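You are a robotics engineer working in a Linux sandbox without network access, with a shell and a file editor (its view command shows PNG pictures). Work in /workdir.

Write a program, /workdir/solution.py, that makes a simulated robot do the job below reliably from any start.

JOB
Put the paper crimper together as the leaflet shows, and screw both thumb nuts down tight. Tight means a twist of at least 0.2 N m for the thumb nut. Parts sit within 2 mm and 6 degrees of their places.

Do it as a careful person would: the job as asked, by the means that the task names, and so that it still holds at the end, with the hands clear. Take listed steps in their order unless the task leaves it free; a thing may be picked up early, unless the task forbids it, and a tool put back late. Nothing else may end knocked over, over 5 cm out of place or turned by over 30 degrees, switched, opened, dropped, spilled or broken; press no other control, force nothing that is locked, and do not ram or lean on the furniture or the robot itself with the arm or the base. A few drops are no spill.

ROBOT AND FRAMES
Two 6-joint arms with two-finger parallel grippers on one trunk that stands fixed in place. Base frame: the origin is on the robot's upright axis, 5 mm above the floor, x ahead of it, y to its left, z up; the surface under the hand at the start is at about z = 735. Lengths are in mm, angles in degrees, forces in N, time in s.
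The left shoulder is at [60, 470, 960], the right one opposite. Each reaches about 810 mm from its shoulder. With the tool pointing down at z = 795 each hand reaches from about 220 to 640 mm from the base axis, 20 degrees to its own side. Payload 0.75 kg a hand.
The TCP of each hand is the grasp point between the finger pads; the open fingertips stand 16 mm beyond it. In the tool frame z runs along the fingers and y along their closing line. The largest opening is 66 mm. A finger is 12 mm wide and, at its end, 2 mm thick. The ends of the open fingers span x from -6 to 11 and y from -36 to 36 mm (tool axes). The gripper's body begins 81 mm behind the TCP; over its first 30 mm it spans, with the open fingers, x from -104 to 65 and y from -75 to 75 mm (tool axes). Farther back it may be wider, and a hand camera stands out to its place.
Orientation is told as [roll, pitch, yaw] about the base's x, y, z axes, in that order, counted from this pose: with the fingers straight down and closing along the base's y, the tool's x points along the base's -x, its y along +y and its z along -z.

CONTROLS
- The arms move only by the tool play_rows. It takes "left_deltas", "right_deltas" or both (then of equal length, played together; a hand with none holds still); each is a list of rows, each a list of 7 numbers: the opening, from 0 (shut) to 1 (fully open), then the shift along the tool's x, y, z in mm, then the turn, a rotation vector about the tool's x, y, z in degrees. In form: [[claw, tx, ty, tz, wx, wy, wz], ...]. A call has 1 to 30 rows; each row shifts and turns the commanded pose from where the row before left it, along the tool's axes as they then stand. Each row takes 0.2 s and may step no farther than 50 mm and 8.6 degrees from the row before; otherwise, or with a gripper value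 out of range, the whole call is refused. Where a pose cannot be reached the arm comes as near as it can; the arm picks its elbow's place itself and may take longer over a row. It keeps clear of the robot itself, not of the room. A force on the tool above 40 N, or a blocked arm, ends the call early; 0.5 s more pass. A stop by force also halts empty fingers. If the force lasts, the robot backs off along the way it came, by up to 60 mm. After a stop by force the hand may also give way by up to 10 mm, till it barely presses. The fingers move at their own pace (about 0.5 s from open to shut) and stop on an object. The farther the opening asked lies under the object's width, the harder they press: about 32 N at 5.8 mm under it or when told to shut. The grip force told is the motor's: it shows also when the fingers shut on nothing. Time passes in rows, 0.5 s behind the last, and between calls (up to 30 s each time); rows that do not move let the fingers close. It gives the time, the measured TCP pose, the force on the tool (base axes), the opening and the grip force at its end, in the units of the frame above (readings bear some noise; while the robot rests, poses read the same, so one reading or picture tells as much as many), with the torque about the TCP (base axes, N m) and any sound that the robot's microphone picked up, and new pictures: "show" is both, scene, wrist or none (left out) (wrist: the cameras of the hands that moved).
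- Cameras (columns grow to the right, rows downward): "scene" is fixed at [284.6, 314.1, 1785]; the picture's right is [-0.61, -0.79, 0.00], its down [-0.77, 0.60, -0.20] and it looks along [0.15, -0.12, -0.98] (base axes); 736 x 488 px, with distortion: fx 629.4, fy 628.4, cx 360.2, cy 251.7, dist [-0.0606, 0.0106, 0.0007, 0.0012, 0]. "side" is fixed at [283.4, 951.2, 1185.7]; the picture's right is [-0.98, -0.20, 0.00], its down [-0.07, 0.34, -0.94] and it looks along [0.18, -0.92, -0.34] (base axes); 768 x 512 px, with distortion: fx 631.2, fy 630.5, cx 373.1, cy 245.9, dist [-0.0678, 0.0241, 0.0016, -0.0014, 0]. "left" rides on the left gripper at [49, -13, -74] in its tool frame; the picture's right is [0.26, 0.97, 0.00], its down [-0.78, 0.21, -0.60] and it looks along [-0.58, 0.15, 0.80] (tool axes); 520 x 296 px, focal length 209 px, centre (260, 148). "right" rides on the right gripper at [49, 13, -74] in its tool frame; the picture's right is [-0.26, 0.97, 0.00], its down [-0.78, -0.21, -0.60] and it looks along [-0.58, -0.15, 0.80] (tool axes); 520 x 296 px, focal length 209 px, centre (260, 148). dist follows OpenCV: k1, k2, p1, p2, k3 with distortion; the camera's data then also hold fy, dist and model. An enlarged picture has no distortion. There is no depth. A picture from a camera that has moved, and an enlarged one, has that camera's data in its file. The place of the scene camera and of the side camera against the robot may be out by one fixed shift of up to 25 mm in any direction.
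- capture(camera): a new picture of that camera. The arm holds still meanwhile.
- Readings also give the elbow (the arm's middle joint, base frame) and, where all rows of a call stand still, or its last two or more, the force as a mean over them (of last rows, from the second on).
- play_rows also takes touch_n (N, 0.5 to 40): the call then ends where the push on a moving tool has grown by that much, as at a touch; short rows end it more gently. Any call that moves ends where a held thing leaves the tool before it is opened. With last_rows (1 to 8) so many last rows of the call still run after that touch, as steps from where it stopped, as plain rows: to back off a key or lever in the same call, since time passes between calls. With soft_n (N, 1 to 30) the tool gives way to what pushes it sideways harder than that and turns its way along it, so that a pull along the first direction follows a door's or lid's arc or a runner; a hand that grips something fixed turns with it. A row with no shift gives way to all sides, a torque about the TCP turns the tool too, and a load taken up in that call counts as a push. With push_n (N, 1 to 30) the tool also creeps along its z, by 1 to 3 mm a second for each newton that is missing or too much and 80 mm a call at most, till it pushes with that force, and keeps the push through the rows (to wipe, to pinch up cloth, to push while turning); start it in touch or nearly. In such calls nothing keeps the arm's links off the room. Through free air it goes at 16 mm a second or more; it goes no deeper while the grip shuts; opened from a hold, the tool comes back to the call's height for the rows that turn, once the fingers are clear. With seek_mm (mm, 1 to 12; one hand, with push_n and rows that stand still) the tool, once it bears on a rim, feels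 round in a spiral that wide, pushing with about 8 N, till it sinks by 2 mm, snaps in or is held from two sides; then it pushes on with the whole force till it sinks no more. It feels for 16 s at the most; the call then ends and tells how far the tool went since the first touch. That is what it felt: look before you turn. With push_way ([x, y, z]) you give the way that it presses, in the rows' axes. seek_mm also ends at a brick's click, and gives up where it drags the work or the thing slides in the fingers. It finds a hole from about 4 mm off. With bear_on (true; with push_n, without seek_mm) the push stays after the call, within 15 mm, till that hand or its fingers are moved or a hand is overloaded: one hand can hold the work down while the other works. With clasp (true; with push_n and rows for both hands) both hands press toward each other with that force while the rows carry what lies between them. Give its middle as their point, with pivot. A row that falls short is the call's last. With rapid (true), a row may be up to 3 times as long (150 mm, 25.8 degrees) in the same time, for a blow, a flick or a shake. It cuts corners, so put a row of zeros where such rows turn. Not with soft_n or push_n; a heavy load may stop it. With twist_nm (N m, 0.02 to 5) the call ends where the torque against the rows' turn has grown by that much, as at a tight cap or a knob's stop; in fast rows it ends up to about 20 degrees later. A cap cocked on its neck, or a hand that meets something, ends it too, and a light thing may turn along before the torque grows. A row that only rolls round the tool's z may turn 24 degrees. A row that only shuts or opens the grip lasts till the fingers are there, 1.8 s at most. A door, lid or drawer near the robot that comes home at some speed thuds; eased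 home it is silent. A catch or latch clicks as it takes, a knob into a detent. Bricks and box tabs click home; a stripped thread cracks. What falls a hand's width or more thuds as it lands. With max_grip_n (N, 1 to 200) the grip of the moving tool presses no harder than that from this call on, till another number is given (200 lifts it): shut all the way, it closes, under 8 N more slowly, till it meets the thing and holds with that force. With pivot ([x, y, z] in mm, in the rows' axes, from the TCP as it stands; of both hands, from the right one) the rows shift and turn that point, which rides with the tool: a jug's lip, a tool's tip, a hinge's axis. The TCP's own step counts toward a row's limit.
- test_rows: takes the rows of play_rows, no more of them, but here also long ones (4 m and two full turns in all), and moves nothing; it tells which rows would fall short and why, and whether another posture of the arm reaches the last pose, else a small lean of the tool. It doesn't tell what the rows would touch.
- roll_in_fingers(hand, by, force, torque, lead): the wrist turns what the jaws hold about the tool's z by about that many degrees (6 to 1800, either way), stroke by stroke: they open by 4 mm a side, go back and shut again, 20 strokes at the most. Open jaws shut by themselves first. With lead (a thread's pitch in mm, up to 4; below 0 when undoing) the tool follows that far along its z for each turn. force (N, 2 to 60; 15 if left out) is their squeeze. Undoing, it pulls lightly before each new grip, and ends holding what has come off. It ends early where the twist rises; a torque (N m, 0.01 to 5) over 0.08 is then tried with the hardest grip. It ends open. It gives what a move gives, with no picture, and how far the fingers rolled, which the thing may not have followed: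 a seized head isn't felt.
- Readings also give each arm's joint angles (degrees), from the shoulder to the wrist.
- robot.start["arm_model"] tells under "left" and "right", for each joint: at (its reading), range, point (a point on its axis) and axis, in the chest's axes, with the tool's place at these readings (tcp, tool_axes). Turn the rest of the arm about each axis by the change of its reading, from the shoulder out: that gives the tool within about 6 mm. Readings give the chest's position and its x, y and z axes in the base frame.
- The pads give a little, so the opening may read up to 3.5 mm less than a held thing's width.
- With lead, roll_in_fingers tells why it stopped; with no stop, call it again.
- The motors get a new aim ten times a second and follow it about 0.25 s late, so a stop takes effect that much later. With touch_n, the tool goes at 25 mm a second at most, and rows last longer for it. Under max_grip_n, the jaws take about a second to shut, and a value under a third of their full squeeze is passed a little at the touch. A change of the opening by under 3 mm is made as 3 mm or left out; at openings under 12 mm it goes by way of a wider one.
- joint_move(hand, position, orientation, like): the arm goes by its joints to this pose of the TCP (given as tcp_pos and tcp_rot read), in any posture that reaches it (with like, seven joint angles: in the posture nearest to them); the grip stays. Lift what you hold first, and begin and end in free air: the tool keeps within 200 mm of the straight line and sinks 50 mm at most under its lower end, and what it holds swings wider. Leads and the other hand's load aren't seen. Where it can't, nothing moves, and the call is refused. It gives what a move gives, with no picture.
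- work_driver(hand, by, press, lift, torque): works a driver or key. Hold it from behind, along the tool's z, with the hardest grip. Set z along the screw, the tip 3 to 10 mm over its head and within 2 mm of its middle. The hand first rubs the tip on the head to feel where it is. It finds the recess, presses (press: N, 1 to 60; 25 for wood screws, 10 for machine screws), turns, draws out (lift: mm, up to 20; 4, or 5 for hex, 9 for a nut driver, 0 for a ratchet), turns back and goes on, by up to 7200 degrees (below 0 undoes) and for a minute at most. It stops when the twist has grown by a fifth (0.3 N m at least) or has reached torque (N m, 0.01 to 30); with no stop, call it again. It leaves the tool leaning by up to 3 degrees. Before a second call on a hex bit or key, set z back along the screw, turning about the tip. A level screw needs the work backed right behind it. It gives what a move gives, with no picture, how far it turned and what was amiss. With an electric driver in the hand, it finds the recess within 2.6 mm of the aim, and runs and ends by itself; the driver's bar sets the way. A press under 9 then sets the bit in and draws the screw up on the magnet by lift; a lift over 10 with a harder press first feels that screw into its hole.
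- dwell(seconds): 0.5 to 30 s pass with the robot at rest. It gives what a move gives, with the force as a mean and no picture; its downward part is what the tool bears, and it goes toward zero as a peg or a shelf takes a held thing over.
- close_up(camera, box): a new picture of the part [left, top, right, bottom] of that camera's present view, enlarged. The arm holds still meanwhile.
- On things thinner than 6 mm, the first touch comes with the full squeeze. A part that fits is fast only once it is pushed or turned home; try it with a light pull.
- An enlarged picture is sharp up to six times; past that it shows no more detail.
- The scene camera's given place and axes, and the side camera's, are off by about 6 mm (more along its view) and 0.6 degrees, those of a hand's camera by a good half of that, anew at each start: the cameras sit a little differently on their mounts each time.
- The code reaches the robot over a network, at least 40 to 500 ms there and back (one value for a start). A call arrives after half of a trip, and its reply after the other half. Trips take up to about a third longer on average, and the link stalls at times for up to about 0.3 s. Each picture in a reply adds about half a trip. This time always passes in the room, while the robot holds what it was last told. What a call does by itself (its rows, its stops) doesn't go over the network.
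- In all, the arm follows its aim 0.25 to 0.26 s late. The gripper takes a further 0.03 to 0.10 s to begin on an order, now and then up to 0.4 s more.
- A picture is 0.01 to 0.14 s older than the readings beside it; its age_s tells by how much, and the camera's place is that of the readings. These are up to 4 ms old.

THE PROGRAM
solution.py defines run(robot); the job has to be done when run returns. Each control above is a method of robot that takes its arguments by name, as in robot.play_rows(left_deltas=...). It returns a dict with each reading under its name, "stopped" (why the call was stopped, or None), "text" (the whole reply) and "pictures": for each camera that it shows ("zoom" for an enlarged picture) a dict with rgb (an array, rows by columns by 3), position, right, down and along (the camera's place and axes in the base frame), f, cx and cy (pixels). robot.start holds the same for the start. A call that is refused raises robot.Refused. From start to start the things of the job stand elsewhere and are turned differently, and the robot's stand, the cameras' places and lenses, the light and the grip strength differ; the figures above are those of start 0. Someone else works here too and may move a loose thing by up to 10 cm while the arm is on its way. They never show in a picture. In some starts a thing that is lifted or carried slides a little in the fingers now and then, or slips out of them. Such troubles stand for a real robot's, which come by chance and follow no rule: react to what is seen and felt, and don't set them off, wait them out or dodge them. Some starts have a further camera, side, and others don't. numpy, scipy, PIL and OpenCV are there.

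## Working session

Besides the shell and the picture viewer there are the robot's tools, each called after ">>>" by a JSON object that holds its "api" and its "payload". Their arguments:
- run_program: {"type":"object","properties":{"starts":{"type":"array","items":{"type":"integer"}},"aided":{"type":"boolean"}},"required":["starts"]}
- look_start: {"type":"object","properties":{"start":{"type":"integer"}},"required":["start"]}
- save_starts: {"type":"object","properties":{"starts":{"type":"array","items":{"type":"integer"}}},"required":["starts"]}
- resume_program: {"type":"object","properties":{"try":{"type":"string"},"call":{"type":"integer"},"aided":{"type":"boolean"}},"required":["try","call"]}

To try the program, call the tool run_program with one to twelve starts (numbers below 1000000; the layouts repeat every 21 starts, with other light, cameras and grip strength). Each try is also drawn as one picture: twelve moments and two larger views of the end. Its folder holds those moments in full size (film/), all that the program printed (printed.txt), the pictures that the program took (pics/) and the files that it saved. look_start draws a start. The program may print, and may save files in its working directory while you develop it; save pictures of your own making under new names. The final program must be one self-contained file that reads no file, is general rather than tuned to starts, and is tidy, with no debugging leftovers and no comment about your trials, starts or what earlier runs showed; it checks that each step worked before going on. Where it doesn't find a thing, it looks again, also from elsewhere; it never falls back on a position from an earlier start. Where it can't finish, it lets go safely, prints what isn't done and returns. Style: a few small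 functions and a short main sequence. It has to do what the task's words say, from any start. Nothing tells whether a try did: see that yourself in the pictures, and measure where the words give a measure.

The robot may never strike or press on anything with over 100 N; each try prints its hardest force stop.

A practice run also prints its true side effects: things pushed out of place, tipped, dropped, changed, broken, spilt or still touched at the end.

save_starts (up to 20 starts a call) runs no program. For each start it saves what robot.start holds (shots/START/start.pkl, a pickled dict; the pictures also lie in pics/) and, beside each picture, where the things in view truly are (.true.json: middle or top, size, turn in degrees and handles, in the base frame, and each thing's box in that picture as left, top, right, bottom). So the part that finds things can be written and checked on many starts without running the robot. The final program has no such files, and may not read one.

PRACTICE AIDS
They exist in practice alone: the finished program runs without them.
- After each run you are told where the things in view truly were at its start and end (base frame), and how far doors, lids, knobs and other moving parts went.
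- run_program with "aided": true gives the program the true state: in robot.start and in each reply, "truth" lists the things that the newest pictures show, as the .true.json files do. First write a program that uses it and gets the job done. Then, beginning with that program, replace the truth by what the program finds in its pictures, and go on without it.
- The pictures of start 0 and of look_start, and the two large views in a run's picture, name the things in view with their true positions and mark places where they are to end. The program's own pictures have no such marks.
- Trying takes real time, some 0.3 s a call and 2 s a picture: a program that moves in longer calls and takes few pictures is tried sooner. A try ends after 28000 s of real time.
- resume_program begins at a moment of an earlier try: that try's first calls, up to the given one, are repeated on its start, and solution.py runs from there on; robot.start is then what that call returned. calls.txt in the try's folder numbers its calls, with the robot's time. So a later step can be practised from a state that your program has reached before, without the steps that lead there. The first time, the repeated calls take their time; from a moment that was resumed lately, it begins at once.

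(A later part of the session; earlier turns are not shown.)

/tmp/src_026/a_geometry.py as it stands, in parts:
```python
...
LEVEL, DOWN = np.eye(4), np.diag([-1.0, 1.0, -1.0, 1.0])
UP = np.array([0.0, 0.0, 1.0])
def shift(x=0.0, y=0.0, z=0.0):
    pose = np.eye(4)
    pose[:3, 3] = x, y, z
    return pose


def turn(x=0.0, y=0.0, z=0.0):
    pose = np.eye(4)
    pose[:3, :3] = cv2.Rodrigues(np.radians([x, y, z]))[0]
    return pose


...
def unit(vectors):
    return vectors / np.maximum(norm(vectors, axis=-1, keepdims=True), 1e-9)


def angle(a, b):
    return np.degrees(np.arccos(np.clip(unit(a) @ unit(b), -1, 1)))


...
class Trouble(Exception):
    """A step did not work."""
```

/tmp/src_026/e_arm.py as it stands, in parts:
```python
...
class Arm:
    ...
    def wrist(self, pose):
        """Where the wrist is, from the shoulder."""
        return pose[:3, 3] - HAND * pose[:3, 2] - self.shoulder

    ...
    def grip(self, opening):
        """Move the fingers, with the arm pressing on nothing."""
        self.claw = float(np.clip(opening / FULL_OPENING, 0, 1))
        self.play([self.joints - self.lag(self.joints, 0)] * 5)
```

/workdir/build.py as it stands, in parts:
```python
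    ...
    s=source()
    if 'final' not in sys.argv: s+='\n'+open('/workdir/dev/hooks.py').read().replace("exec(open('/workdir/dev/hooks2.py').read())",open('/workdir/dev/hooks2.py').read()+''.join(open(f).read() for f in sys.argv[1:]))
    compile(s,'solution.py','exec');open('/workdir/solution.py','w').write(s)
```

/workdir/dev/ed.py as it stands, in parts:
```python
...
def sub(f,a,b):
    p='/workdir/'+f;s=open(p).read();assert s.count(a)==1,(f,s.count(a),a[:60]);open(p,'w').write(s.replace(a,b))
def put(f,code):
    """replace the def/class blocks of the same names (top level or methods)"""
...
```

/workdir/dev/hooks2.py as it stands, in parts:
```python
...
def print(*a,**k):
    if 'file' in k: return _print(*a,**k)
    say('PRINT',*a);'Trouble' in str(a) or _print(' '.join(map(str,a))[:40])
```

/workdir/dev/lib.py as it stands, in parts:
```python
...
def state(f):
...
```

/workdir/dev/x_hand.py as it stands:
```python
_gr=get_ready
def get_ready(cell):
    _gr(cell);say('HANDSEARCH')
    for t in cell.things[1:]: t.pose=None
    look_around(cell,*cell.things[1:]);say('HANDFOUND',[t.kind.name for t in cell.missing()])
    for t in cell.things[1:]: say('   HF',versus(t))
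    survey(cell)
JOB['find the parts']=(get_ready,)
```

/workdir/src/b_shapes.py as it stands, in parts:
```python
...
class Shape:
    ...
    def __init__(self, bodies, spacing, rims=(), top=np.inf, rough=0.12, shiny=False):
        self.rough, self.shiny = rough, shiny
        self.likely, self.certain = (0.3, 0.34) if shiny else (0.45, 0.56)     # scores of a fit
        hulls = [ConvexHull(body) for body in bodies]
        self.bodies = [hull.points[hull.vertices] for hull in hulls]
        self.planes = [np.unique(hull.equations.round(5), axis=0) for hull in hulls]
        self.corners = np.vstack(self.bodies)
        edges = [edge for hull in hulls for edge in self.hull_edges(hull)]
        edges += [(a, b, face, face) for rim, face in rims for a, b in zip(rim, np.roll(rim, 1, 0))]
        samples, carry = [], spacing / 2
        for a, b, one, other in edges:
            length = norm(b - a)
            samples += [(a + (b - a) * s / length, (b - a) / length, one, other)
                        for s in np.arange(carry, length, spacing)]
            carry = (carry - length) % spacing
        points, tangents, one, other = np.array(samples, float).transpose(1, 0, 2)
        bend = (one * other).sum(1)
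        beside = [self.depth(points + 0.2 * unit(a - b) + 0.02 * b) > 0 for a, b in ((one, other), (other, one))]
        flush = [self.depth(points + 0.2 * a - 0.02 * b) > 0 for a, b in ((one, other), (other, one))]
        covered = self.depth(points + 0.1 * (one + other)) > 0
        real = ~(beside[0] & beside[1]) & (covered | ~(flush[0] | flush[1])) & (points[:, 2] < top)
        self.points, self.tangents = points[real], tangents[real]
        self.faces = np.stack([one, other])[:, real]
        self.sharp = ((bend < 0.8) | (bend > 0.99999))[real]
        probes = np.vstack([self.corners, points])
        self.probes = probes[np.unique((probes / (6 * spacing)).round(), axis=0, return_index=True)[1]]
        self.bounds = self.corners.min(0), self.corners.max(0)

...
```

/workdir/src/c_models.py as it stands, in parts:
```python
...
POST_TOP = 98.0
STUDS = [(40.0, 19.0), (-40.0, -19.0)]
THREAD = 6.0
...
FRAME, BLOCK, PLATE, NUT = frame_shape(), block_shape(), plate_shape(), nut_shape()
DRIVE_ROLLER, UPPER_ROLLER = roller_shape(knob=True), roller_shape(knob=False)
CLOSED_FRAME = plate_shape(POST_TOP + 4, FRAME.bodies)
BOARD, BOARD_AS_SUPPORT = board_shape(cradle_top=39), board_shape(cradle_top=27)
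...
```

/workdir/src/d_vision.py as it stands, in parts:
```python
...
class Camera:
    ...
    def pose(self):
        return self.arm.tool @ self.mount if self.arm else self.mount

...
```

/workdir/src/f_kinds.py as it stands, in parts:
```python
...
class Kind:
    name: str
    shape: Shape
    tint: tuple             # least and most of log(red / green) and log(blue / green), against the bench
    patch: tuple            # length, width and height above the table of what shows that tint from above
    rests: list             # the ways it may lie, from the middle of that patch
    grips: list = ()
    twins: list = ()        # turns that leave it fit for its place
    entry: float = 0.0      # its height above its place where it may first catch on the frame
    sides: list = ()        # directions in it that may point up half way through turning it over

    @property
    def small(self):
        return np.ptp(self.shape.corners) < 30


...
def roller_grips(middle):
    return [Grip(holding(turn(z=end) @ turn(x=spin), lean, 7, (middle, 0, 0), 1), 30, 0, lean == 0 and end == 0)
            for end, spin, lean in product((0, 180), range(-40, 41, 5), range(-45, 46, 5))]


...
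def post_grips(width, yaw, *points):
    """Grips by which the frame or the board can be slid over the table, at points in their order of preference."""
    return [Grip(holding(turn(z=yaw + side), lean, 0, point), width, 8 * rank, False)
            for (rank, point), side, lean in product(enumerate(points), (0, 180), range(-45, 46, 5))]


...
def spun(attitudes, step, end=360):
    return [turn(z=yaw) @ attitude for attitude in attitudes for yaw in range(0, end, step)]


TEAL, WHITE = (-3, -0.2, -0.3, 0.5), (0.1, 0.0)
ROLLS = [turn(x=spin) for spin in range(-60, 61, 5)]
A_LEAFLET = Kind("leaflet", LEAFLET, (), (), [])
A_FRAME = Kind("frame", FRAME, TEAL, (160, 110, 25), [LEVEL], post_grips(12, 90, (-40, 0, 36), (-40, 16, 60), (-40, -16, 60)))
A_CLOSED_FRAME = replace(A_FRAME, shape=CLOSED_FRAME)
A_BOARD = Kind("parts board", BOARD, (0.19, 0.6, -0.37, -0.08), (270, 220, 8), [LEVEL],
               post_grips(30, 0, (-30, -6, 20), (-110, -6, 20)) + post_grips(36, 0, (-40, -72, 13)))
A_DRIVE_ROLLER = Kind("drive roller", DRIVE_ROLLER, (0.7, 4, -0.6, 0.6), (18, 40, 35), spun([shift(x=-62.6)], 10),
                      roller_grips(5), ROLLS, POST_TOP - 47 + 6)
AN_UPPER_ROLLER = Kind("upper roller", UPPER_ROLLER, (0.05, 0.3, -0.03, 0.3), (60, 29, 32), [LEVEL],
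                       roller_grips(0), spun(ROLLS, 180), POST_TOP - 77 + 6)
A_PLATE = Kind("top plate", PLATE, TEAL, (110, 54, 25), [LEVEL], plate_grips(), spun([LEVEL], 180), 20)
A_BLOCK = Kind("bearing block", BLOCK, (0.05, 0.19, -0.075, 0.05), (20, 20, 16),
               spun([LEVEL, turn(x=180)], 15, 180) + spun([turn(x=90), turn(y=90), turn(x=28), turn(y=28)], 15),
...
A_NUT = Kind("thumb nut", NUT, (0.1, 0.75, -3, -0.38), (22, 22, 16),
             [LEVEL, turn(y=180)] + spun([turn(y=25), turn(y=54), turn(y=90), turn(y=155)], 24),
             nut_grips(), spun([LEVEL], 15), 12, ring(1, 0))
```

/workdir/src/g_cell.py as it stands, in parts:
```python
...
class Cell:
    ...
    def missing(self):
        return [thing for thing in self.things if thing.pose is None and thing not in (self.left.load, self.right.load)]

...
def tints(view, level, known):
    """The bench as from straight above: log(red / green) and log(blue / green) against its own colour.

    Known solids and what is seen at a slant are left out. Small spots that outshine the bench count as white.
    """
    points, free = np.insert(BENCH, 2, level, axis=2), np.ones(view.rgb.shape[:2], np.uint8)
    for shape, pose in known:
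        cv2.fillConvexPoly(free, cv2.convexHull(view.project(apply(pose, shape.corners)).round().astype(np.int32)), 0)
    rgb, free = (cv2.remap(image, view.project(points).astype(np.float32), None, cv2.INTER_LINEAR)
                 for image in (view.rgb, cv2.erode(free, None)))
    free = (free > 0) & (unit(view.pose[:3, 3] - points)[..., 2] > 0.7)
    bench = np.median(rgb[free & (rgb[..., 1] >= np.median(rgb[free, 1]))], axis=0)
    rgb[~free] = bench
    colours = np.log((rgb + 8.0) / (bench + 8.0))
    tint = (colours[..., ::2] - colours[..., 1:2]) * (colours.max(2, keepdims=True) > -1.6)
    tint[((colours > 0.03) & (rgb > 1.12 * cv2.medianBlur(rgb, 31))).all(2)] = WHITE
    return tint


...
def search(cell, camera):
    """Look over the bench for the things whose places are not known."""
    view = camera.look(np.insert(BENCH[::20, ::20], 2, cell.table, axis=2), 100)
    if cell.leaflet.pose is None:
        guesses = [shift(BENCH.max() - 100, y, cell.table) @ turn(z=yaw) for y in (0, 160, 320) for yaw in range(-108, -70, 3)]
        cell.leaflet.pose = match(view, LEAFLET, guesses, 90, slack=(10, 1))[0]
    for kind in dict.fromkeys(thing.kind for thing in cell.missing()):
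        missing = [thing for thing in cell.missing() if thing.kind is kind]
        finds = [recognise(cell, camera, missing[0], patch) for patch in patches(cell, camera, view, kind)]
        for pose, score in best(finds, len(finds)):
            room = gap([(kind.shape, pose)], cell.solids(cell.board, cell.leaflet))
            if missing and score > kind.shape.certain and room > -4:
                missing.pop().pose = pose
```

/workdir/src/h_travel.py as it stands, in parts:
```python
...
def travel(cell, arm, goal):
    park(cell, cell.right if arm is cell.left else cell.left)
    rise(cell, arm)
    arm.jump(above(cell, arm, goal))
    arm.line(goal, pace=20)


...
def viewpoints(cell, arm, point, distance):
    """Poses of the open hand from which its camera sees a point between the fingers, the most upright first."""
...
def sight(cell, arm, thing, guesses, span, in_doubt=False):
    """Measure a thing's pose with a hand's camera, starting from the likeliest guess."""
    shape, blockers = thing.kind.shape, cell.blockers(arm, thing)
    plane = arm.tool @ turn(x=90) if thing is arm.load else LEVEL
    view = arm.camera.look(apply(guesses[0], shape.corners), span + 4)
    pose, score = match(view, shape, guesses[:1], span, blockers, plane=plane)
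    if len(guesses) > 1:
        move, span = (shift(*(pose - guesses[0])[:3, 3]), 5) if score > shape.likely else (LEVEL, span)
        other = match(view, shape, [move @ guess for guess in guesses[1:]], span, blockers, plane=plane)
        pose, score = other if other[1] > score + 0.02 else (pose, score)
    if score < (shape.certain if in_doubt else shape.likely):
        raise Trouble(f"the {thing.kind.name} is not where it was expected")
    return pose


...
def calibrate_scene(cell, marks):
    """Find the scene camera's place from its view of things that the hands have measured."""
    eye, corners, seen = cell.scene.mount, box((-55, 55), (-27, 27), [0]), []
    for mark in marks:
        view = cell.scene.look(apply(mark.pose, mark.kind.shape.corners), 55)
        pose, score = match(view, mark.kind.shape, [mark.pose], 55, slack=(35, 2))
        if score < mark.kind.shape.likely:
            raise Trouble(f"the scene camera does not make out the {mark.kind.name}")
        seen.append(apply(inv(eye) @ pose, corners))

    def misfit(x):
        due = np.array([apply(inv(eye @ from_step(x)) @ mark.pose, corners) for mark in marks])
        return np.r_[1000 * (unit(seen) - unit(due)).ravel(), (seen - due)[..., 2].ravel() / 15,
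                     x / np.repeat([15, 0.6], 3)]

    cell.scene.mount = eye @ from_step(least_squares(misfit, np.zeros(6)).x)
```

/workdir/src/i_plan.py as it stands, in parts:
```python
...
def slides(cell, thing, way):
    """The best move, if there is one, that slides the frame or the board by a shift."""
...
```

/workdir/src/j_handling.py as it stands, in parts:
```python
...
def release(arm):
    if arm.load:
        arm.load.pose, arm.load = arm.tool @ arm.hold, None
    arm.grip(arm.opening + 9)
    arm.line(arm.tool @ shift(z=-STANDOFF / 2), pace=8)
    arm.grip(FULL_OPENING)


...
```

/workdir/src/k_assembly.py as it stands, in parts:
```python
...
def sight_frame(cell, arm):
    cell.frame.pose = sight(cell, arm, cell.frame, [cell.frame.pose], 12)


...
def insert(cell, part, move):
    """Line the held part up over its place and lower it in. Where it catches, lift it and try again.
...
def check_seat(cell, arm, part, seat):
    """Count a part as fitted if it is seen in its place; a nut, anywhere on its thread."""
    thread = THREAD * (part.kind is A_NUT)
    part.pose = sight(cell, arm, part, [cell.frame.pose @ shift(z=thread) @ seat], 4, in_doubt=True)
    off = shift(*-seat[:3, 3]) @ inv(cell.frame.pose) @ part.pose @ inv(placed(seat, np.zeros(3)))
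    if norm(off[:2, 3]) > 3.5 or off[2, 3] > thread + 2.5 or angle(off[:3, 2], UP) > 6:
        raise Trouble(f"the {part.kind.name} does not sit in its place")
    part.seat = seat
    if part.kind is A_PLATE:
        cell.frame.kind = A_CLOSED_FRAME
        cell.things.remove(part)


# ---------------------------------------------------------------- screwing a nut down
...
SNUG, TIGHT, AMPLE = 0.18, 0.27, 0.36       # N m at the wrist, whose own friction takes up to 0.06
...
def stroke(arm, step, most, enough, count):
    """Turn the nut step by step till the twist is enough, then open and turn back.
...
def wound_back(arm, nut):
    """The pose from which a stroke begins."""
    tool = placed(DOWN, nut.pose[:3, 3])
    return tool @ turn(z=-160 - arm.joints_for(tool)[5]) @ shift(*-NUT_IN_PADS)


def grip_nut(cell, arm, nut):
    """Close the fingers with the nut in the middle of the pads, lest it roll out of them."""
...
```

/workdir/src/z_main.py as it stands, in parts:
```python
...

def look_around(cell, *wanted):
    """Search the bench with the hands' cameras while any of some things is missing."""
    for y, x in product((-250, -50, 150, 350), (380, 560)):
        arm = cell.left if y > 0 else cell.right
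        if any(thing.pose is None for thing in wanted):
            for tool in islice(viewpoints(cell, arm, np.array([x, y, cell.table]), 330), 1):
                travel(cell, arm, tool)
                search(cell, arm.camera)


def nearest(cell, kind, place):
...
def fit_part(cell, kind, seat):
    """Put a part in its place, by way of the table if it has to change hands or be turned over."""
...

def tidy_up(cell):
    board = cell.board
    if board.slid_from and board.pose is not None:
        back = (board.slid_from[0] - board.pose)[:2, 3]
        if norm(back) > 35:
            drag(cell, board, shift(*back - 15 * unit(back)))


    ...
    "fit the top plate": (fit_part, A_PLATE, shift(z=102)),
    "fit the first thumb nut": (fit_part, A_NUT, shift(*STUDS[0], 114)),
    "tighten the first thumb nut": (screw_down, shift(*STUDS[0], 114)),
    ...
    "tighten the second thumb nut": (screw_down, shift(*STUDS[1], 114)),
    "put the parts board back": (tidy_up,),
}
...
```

```bash
cd /workdir && cat > /tmp/e.py <<'E'
import sys;sys.path.insert(0,'/workdir/dev')
from ed import *
sub('src/b_shapes.py','''        self.likely, self.certain = (0.3, 0.34) if shiny else (0.45, 0.56)     # scores of a fit
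''','')
sub('src/f_kinds.py','''turning it over
''','''turning it over
    likely: float = 0.45    # the score of a fit that will do where it is expected
    found: float = 0.56     # and the one that tells it from all else of its colour and size
''')
s=open('/workdir/src/f_kinds.py').read();a=s.index('A_FRAME =');b=s.index('A_PLATE =')
open('/workdir/src/f_kinds.py','w').write(s[:a]+'''A_FRAME = Kind("frame", FRAME, TEAL, (160, 110, 25), [LEVEL],
               post_grips(12, 90, (-40, 0, 36), (-40, 16, 60), (-40, -16, 60)), found=0.38)
A_CLOSED_FRAME = replace(A_FRAME, shape=CLOSED_FRAME)
A_BOARD = Kind("parts board", BOARD, (0.19, 0.6, -0.37, -0.08), (270, 220, 8), [LEVEL],
               post_grips(30, 0, (-30, -6, 20), (-110, -6, 20)) + post_grips(36, 0, (-40, -72, 13)))
A_DRIVE_ROLLER = Kind("drive roller", DRIVE_ROLLER, (0.7, 4, -0.6, 0.6), (18, 40, 35), spun([shift(x=-62.6)], 10),
                      roller_grips(5), ROLLS, POST_TOP - 47 + 6, likely=0.3, found=0.34)
AN_UPPER_ROLLER = Kind("upper roller", UPPER_ROLLER, (0.05, 0.3, -0.03, 0.3), (60, 29, 32), spun([turn(z=-8)], 4, 17),
                       roller_grips(0), spun(ROLLS, 180), POST_TOP - 77 + 6, likely=0.3, found=0.34)
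'''+s[b:])
sub('src/g_cell.py','kind.shape.certain','kind.found')
sub('src/g_cell.py','(unit(view.pose[:3, 3] - points)[..., 2] > 0.7)','(norm(points - view.pose[:3, 3], axis=2) < 2.3 * view.f)')
sub('src/g_cell.py','what is seen at a slant are left out','what is too far to make out are left out')
sub('src/h_travel.py','(shape.certain if in_doubt else shape.likely)','(thing.kind.found if in_doubt else thing.kind.likely)')
sub('src/h_travel.py','mark.kind.shape.likely','mark.kind.likely')
sub('src/k_assembly.py','shift(z=thread) @ seat], 4,','shift(z=thread / 2) @ seat], 5,')
sub('src/k_assembly.py','''        cell.things.remove(part)
''','''        cell.things.remove(part)
    return part
''')
put('src/k_assembly.py','''
def screw_down(cell, nut):
    """Run a nut down in long strokes till it is snug, then tighten it in short, slow ones."""
    arm, twist = cell.left, 0.0
    travel(cell, arm, shift(z=20) @ wound_back(arm, nut))
    nut.pose = sight(cell, arm, nut, [nut.pose], 10)
    arm.grip(40)
    for _ in range(14):
        grip_nut(cell, arm, nut)
        if twist < SNUG:
            twist = stroke(arm, 20, 320, SNUG, 1)
        elif (twist := stroke(arm, 3, 48, AMPLE, 3)) >= TIGHT:
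            break
    else:
        raise Trouble("the thumb nut does not get tight")
    release(arm)
    sight_frame(cell, arm)
    if (inv(cell.frame.pose @ nut.seat) @ sight(cell, arm, nut, [nut.pose], 5))[2, 3] > 0.6 * THREAD:
        raise Trouble("the thumb nut is tight, but not down on the plate")
    print(f"A thumb nut is down, with {twist:.2f} N m at the wrist.")
''')
put('src/z_main.py','''
def look_around(cell, *wanted):
    """Search the bench with the hands' cameras while any of some things is missing."""
    for x, y in product((310, 440, 570, 680), (170, 0, 340, -170, -340)):
        arm = cell.left if y > 0 else cell.right
        if any(thing.pose is None for thing in wanted):
            for tool in islice(viewpoints(cell, arm, np.array([x, y, cell.table]), 330), 1):
                travel(cell, arm, tool)
                search(cell, arm.camera)
''')
sub('src/z_main.py','''def tidy_up''','''def fasten(cell, seat):
    """Put a nut on a stud and screw it down. One that an earlier attempt has left there is checked afresh."""
    for part in cell.things:
        if part.seat is not None and np.allclose(part.seat[:3, 3], seat[:3, 3]):
            part.seat = part.pose = None
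    screw_down(cell, fit_part(cell, A_NUT, seat))


def tidy_up''')
s=open('/workdir/src/z_main.py').read();a=s.index('    "fit the first thumb');b=s.index('    "put the parts')
open('/workdir/src/z_main.py','w').write(s[:a]+'''    "screw the first thumb nut down": (fasten, shift(*STUDS[0], 114)),
    "screw the second thumb nut down": (fasten, shift(*STUDS[1], 114)),
'''+s[b:])
E
python /tmp/e.py && python build.py dev/x_hand.py && python - <<'E'
import sys;sys.path.insert(0,'/workdir/dev')
from lib import *
c=state('027_start103/state_194')
for x in(310,440,570,680): print([[round(angle(-t[:3,2],UP)) for t in islice(viewpoints(c,c.left if y>0 else c.right,np.array([x,y,c.table]),330),1)] for y in(340,170,0,-170,-340)])
E
```

```text
[[0], [0], [0], [0], [0]]
[[0], [0], [0], [0], [0]]
[[0], [0], [15], [0], [0]]
[[0], [15], [15], [15], [0]]
```

>>> {"api": "run_program", "payload": {"starts": [107,109,110,111,112,113,114,116,117,118,119,122], "aided": true}}

```text
start 107: the program ran to its end; ended at 332 s after 244 calls; force stops 0; side effects: none; picture: runs/029_start107/film.png
truly, at the start (base frame, mm): crimper frame middle [543.0, 294.0, 792.0], turned -116.0 degrees; drive roller middle [583.0, 78.0, 765.0], turned 90.0 degrees; upper roller middle [517.0, 84.0, 765.0], turned -88.0 degrees; bearing block middle [470.0, -113.0, 750.0], turned 106.0 degrees; bearing block middle [468.0, 158.0, 743.0], turned -16.0 degrees; top plate middle [450.0, 75.0, 757.0], turned -86.0 degrees; thumb nut middle [480.0, -185.0, 741.0], turned -153.0 degrees; thumb nut middle [303.0, -15.0, 741.0], turned 113.0 degrees; crimper parts board middle [527.0, 15.0, 753.0], turned -86.0 degrees; crimper leaflet middle [790.0, 223.0, 866.0], turned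 -93.0 degrees
truly, at the end (base frame, mm): crimper frame middle [543.0, 294.0, 792.0], turned -116.0 degrees; drive roller middle [583.0, 78.0, 765.0], turned 90.0 degrees; upper roller middle [517.0, 84.0, 765.0], turned -88.0 degrees; bearing block middle [470.0, -113.0, 750.0], turned 106.0 degrees; bearing block middle [468.0, 158.0, 743.0], turned -16.0 degrees; top plate middle [450.0, 75.0, 757.0], turned -86.0 degrees; thumb nut middle [480.0, -185.0, 741.0], turned -153.0 degrees; thumb nut middle [303.0, -15.0, 741.0], turned 113.0 degrees; crimper parts board middle [527.0, 15.0, 753.0], turned -86.0 degrees; crimper leaflet middle [790.0, 223.0, 866.0], turned -93.0 degrees
CRASH TypeError("sight() got an unexpect

start 109: the program ran to its end; ended at 277 s after 236 calls; force stops 0; side effects: none; picture: runs/029_start109/film.png
truly, at the start (base frame, mm): crimper frame middle [540.0, 245.0, 806.0], turned -89.0 degrees; drive roller middle [643.0, 57.0, 779.0], turned 95.0 degrees; upper roller middle [578.0, 59.0, 779.0], turned -78.0 degrees; bearing block middle [304.0, 3.0, 755.0], turned 8.0 degrees; bearing block middle [556.0, -205.0, 755.0], turned 68.0 degrees; top plate middle [511.0, 46.0, 771.0], turned -83.0 degrees; thumb nut middle [426.0, -133.0, 755.0], turned 113.0 degrees; thumb nut middle [501.0, -258.0, 755.0], turned -140.0 degrees; crimper parts board middle [591.0, -9.0, 766.0], turned -83.0 degrees
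truly, at the end (base frame, mm): crimper frame middle [540.0, 245.0, 806.0], turned -89.0 degrees; drive roller middle [643.0, 57.0, 779.0], turned 95.0 degrees; upper roller middle [578.0, 59.0, 779.0], turned -78.0 degrees; bearing block middle [304.0, 3.0, 755.0], turned 8.0 degrees; bearing block middle [556.0, -205.0, 755.0], turned 68.0 degrees; top plate middle [511.0, 46.0, 771.0], turned -83.0 degrees; thumb nut middle [426.0, -133.0, 755.0], turned 113.0 degrees; thumb nut middle [501.0, -258.0, 755.0], turned -140.0 degrees; crimper parts board middle [591.0, -9.0, 766.0], turned -83.0 degrees; crimper leaflet middle [843.0, 197.0, 880.0], turned -90.0 degrees
CRASH TypeError("sight() got an unexpect

start 110: the program ran to its end; ended at 605 s after 461 calls; force stops 0; side effects: none; picture: runs/029_start110/film.png
truly, at the start (base frame, mm): crimper frame middle [455.0, 252.0, 804.0], turned -67.0 degrees; drive roller middle [562.0, 43.0, 777.0], turned 97.0 degrees; upper roller middle [496.0, 43.0, 777.0], turned -78.0 degrees; bearing block middle [509.0, -235.0, 753.0], turned 153.0 degrees; bearing block middle [302.0, -220.0, 753.0], turned -154.0 degrees; top plate middle [430.0, 28.0, 769.0], turned -81.0 degrees; thumb nut middle [565.0, -117.0, 761.0], turned 110.0 degrees; thumb nut middle [502.0, -95.0, 761.0], turned -179.0 degrees; crimper parts board middle [512.0, -25.0, 765.0], turned -81.0 degrees
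truly, at the end (base frame, mm): crimper frame middle [455.0, 252.0, 804.0], turned -67.0 degrees; drive roller middle [562.0, 43.0, 777.0], turned 97.0 degrees; upper roller middle [496.0, 43.0, 777.0], turned -78.0 degrees; bearing block middle [509.0, -235.0, 753.0], turned 153.0 degrees; bearing block middle [302.0, -220.0, 753.0], turned -154.0 degrees; top plate middle [430.0, 28.0, 769.0], turned -81.0 degrees; thumb nut middle [565.0, -117.0, 761.0], turned 110.0 degrees; thumb nut middle [502.0, -95.0, 761.0], turned -179.0 degrees; crimper parts board middle [512.0, -25.0, 765.0], turned -81.0 degrees; crimper leaflet middle [770.0, 225.0, 878.0], turned -90.0 degrees
CRASH TypeError("sight() got an unexpect

start 111: the program ran to its end; ended at 196 s after 187 calls; force stops 0; side effects: none; picture: runs/029_start111/film.png
truly, at the start (base frame, mm): crimper frame middle [471.0, 233.0, 801.0], turned -98.0 degrees; drive roller middle [563.0, 47.0, 774.0], turned 89.0 degrees; upper roller middle [497.0, 57.0, 774.0], turned -95.0 degrees; bearing block middle [337.0, -28.0, 750.0], turned -165.0 degrees; bearing block middle [415.0, -163.0, 751.0], turned 141.0 degrees; top plate middle [429.0, 51.0, 766.0], turned -89.0 degrees; thumb nut middle [620.0, -218.0, 750.0], turned -85.0 degrees; thumb nut middle [622.0, -85.0, 753.0], turned 76.0 degrees; crimper parts board middle [503.0, -13.0, 761.0], turned -89.0 degrees
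truly, at the end (base frame, mm): crimper frame middle [471.0, 233.0, 801.0], turned -98.0 degrees; drive roller middle [563.0, 47.0, 774.0], turned 89.0 degrees; upper roller middle [497.0, 57.0, 774.0], turned -95.0 degrees; bearing block middle [337.0, -28.0, 750.0], turned -165.0 degrees; bearing block middle [415.0, -163.0, 751.0], turned 141.0 degrees; top plate middle [429.0, 51.0, 766.0], turned -89.0 degrees; thumb nut middle [620.0, -218.0, 750.0], turned -85.0 degrees; thumb nut middle [622.0, -85.0, 753.0], turned 76.0 degrees; crimper parts board middle [503.0, -13.0, 761.0], turned -89.0 degrees; crimper leaflet middle [768.0, 240.0, 874.0], turned -94.0 degrees
CRASH TypeError("sight() got an unexpect

start 112: the program ran to its end; ended at 507 s after 453 calls; force stops 0; side effects: none; picture: runs/029_start112/film.png
truly, at the start (base frame, mm): crimper frame middle [530.0, 258.0, 796.0], turned -77.0 degrees; drive roller middle [571.0, 22.0, 769.0], turned 90.0 degrees; upper roller middle [505.0, 29.0, 769.0], turned -82.0 degrees; bearing block middle [442.0, -254.0, 745.0], turned 5.0 degrees; bearing block middle [289.0, 52.0, 745.0], turned 157.0 degrees; top plate middle [437.0, 21.0, 761.0], turned -87.0 degrees; thumb nut middle [598.0, 130.0, 745.0], turned -100.0 degrees; thumb nut middle [590.0, -221.0, 745.0], turned 54.0 degrees; crimper parts board middle [514.0, -40.0, 756.0], turned -87.0 degrees
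truly, at the end (base frame, mm): crimper frame middle [530.0, 258.0, 796.0], turned -77.0 degrees; drive roller middle [571.0, 22.0, 769.0], turned 90.0 degrees; upper roller middle [505.0, 29.0, 769.0], turned -82.0 degrees; bearing block middle [442.0, -254.0, 745.0], turned 5.0 degrees; bearing block middle [289.0, 52.0, 745.0], turned 157.0 degrees; top plate middle [437.0, 21.0, 761.0], turned -87.0 degrees; thumb nut middle [598.0, 130.0, 745.0], turned -100.0 degrees; thumb nut middle [590.0, -221.0, 745.0], turned 54.0 degrees; crimper leaflet middle [778.0, 196.0, 870.0], turned -85.0 degrees; crimper parts board middle [514.0, -40.0, 756.0], turned -87.0 degrees
CRASH TypeError("sight() got an unexpect

start 113: the program ran to its end; ended at 320 s after 270 calls; force stops 0; side effects: none; picture: runs/029_start113/film.png
truly, at the start (base frame, mm): crimper frame middle [556.0, 181.0, 804.0], turned -57.0 degrees; drive roller middle [612.0, -57.0, 777.0], turned 92.0 degrees; upper roller middle [547.0, -51.0, 777.0], turned -90.0 degrees; bearing block middle [394.0, -17.0, 753.0], turned -83.0 degrees; bearing block middle [690.0, -183.0, 755.0], turned 94.0 degrees; top plate middle [479.0, -61.0, 769.0], turned -86.0 degrees; thumb nut middle [569.0, -176.0, 761.0], turned 120.0 degrees; thumb nut middle [265.0, -90.0, 753.0], turned 34.0 degrees; crimper parts board middle [557.0, -121.0, 765.0], turned -86.0 degrees
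truly, at the end (base frame, mm): crimper frame middle [556.0, 181.0, 804.0], turned -57.0 degrees; drive roller middle [612.0, -57.0, 777.0], turned 92.0 degrees; upper roller middle [547.0, -51.0, 777.0], turned -90.0 degrees; bearing block middle [394.0, -17.0, 753.0], turned -83.0 degrees; bearing block middle [690.0, -183.0, 755.0], turned 94.0 degrees; top plate middle [479.0, -61.0, 769.0], turned -86.0 degrees; thumb nut middle [569.0, -176.0, 761.0], turned 120.0 degrees; thumb nut middle [265.0, -90.0, 753.0], turned 34.0 degrees; crimper leaflet middle [806.0, 115.0, 878.0], turned -93.0 degrees; crimper parts board middle [557.0, -121.0, 765.0], turned -86.0 degrees
CRASH TypeError("sight() got an unexpect

start 114: the program ran to its end; ended at 348 s after 263 calls; force stops 0; side effects: none; picture: runs/029_start114/film.png
truly, at the start (base frame, mm): crimper frame middle [533.0, 260.0, 792.0], turned -94.0 degrees; drive roller middle [594.0, 80.0, 765.0], turned 95.0 degrees; upper roller middle [528.0, 83.0, 765.0], turned -86.0 degrees; bearing block middle [638.0, -45.0, 749.0], turned 63.0 degrees; bearing block middle [436.0, -107.0, 743.0], turned 36.0 degrees; top plate middle [461.0, 69.0, 757.0], turned -83.0 degrees; thumb nut middle [548.0, -167.0, 741.0], turned 178.0 degrees; thumb nut middle [384.0, 105.0, 741.0], turned -142.0 degrees; crimper parts board middle [542.0, 14.0, 753.0], turned -83.0 degrees
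truly, at the end (base frame, mm): crimper frame middle [533.0, 260.0, 792.0], turned -94.0 degrees; drive roller middle [594.0, 80.0, 765.0], turned 95.0 degrees; upper roller middle [528.0, 83.0, 765.0], turned -86.0 degrees; bearing block middle [638.0, -45.0, 749.0], turned 63.0 degrees; bearing block middle [436.0, -107.0, 743.0], turned 36.0 degrees; top plate middle [461.0, 69.0, 757.0], turned -83.0 degrees; thumb nut middle [548.0, -167.0, 741.0], turned 178.0 degrees; thumb nut middle [384.0, 105.0, 741.0], turned -142.0 degrees; crimper parts board middle [542.0, 14.0, 753.0], turned -83.0 degrees; crimper leaflet middle [783.0, 290.0, 866.0], turned -84.0 degrees
CRASH TypeError("sight() got an unexpect

start 116: the program ran to its end; ended at 272 s after 231 calls; force stops 0; side effects: none; picture: runs/029_start116/film.png
truly, at the start (base frame, mm): crimper frame middle [495.0, 152.0, 800.0], turned -100.0 degrees; drive roller middle [553.0, -32.0, 773.0], turned 93.0 degrees; upper roller middle [487.0, -25.0, 773.0], turned -86.0 degrees; bearing block middle [331.0, -281.0, 749.0], turned 177.0 degrees; bearing block middle [579.0, -155.0, 757.0], turned -170.0 degrees; top plate middle [420.0, -35.0, 765.0], turned -86.0 degrees; thumb nut middle [474.0, -160.0, 757.0], turned 97.0 degrees; thumb nut middle [555.0, -211.0, 757.0], turned -56.0 degrees; crimper parts board middle [497.0, -95.0, 760.0], turned -86.0 degrees
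truly, at the end (base frame, mm): crimper frame middle [495.0, 152.0, 800.0], turned -100.0 degrees; drive roller middle [553.0, -32.0, 773.0], turned 93.0 degrees; upper roller middle [487.0, -25.0, 773.0], turned -86.0 degrees; bearing block middle [331.0, -281.0, 749.0], turned 177.0 degrees; bearing block middle [579.0, -155.0, 757.0], turned -170.0 degrees; top plate middle [420.0, -35.0, 765.0], turned -86.0 degrees; thumb nut middle [474.0, -160.0, 757.0], turned 97.0 degrees; thumb nut middle [555.0, -211.0, 757.0], turned -56.0 degrees; crimper parts board middle [497.0, -95.0, 760.0], turned -86.0 degrees; crimper leaflet middle [758.0, 168.0, 873.0], turned -87.0 degrees
CRASH TypeError("sight() got an unexpect

start 117: the program ran to its end; ended at 298 s after 246 calls; force stops 0; side effects: none; picture: runs/029_start117/film.png
truly, at the start (base frame, mm): crimper frame middle [564.0, 242.0, 804.0], turned -87.0 degrees; drive roller middle [589.0, 40.0, 777.0], turned 95.0 degrees; upper roller middle [523.0, 42.0, 777.0], turned -86.0 degrees; bearing block middle [605.0, -47.0, 761.0], turned -57.0 degrees; bearing block middle [425.0, -123.0, 754.0], turned 104.0 degrees; top plate middle [456.0, 28.0, 769.0], turned -83.0 degrees; thumb nut middle [345.0, -219.0, 753.0], turned -143.0 degrees; thumb nut middle [477.0, -256.0, 753.0], turned 18.0 degrees; crimper parts board middle [537.0, -27.0, 765.0], turned -83.0 degrees
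truly, at the end (base frame, mm): crimper frame middle [564.0, 242.0, 804.0], turned -87.0 degrees; drive roller middle [589.0, 40.0, 777.0], turned 95.0 degrees; upper roller middle [523.0, 42.0, 777.0], turned -86.0 degrees; bearing block middle [605.0, -47.0, 761.0], turned -57.0 degrees; bearing block middle [425.0, -123.0, 754.0], turned 104.0 degrees; top plate middle [456.0, 28.0, 769.0], turned -83.0 degrees; thumb nut middle [345.0, -219.0, 753.0], turned -143.0 degrees; thumb nut middle [477.0, -256.0, 753.0], turned 18.0 degrees; crimper leaflet middle [799.0, 198.0, 878.0], turned -87.0 degrees; crimper parts board middle [537.0, -27.0, 765.0], turned -83.0 degrees
CRASH TypeError("sight() got an unexpect

start 118: the program ran to its end; ended at 204 s after 195 calls; force stops 0; side effects: none; picture: runs/029_start118/film.png
truly, at the start (base frame, mm): crimper frame middle [522.0, 234.0, 803.0], turned -90.0 degrees; drive roller middle [634.0, -20.0, 776.0], turned 82.0 degrees; upper roller middle [570.0, -5.0, 776.0], turned -86.0 degrees; bearing block middle [485.0, 104.0, 752.0], turned -159.0 degrees; bearing block middle [394.0, -78.0, 752.0], turned -129.0 degrees; top plate middle [502.0, -4.0, 768.0], turned -94.0 degrees; thumb nut middle [548.0, -197.0, 760.0], turned 150.0 degrees; thumb nut middle [637.0, 214.0, 752.0], turned 56.0 degrees; crimper parts board middle [570.0, -75.0, 764.0], turned -94.0 degrees
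truly, at the end (base frame, mm): crimper frame middle [522.0, 234.0, 803.0], turned -90.0 degrees; drive roller middle [634.0, -20.0, 776.0], turned 82.0 degrees; upper roller middle [570.0, -5.0, 776.0], turned -86.0 degrees; bearing block middle [485.0, 104.0, 752.0], turned -159.0 degrees; bearing block middle [394.0, -78.0, 752.0], turned -129.0 degrees; top plate middle [502.0, -4.0, 768.0], turned -94.0 degrees; thumb nut middle [548.0, -197.0, 760.0], turned 150.0 degrees; thumb nut middle [637.0, 214.0, 752.0], turned 56.0 degrees; crimper parts board middle [570.0, -75.0, 764.0], turned -94.0 degrees; crimper leaflet middle [836.0, 176.0, 877.0], turned -92.0 degrees
CRASH TypeError("sight() got an unexpect

start 119: the program ran to its end; ended at 323 s after 247 calls; force stops 0; side effects: none; picture: runs/029_start119/film.png
truly, at the start (base frame, mm): crimper frame middle [546.0, 178.0, 805.0], turned -75.0 degrees; drive roller middle [598.0, -55.0, 778.0], turned 101.0 degrees; upper roller middle [532.0, -55.0, 778.0], turned -86.0 degrees; bearing block middle [643.0, 69.0, 754.0], turned 100.0 degrees; bearing block middle [477.0, -226.0, 762.0], turned -168.0 degrees; top plate middle [466.0, -72.0, 770.0], turned -80.0 degrees; thumb nut middle [418.0, 209.0, 754.0], turned -148.0 degrees; thumb nut middle [644.0, -236.0, 762.0], turned -169.0 degrees; crimper parts board middle [549.0, -123.0, 766.0], turned -80.0 degrees
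truly, at the end (base frame, mm): crimper frame middle [546.0, 178.0, 805.0], turned -75.0 degrees; drive roller middle [598.0, -55.0, 778.0], turned 101.0 degrees; upper roller middle [532.0, -55.0, 778.0], turned -86.0 degrees; bearing block middle [643.0, 69.0, 754.0], turned 100.0 degrees; bearing block middle [477.0, -226.0, 762.0], turned -168.0 degrees; top plate middle [466.0, -72.0, 770.0], turned -80.0 degrees; thumb nut middle [418.0, 209.0, 754.0], turned -148.0 degrees; thumb nut middle [644.0, -236.0, 762.0], turned -169.0 degrees; crimper leaflet middle [775.0, 184.0, 879.0], turned -79.0 degrees; crimper parts board middle [549.0, -123.0, 766.0], turned -80.0 degrees
CRASH TypeError("sight() got an unexpect

start 122: the program ran to its end; ended at 278 s after 184 calls; force stops 0; side effects: none; picture: runs/029_start122/film.png
truly, at the start (base frame, mm): crimper frame middle [520.0, 250.0, 790.0], turned -79.0 degrees; drive roller middle [622.0, 32.0, 763.0], turned 83.0 degrees; upper roller middle [558.0, 47.0, 763.0], turned -97.0 degrees; bearing block middle [649.0, -179.0, 741.0], turned 70.0 degrees; bearing block middle [381.0, 47.0, 739.0], turned -100.0 degrees; top plate middle [490.0, 47.0, 755.0], turned -94.0 degrees; thumb nut middle [535.0, -248.0, 739.0], turned 58.0 degrees; thumb nut middle [477.0, -245.0, 739.0], turned -51.0 degrees; crimper parts board middle [558.0, -23.0, 750.0], turned -94.0 degrees
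truly, at the end (base frame, mm): crimper frame middle [520.0, 250.0, 790.0], turned -79.0 degrees; drive roller middle [622.0, 32.0, 763.0], turned 83.0 degrees; upper roller middle [558.0, 47.0, 763.0], turned -97.0 degrees; bearing block middle [649.0, -179.0, 741.0], turned 70.0 degrees; bearing block middle [381.0, 47.0, 739.0], turned -100.0 degrees; top plate middle [490.0, 47.0, 755.0], turned -94.0 degrees; thumb nut middle [535.0, -248.0, 739.0], turned 58.0 degrees; thumb nut middle [477.0, -245.0, 739.0], turned -51.0 degrees; crimper parts board middle [558.0, -23.0, 750.0], turned -94.0 degrees; crimper leaflet middle [797.0, 210.0, 863.0], turned -88.0 degrees
CRASH TypeError("sight() got an unexpect
```

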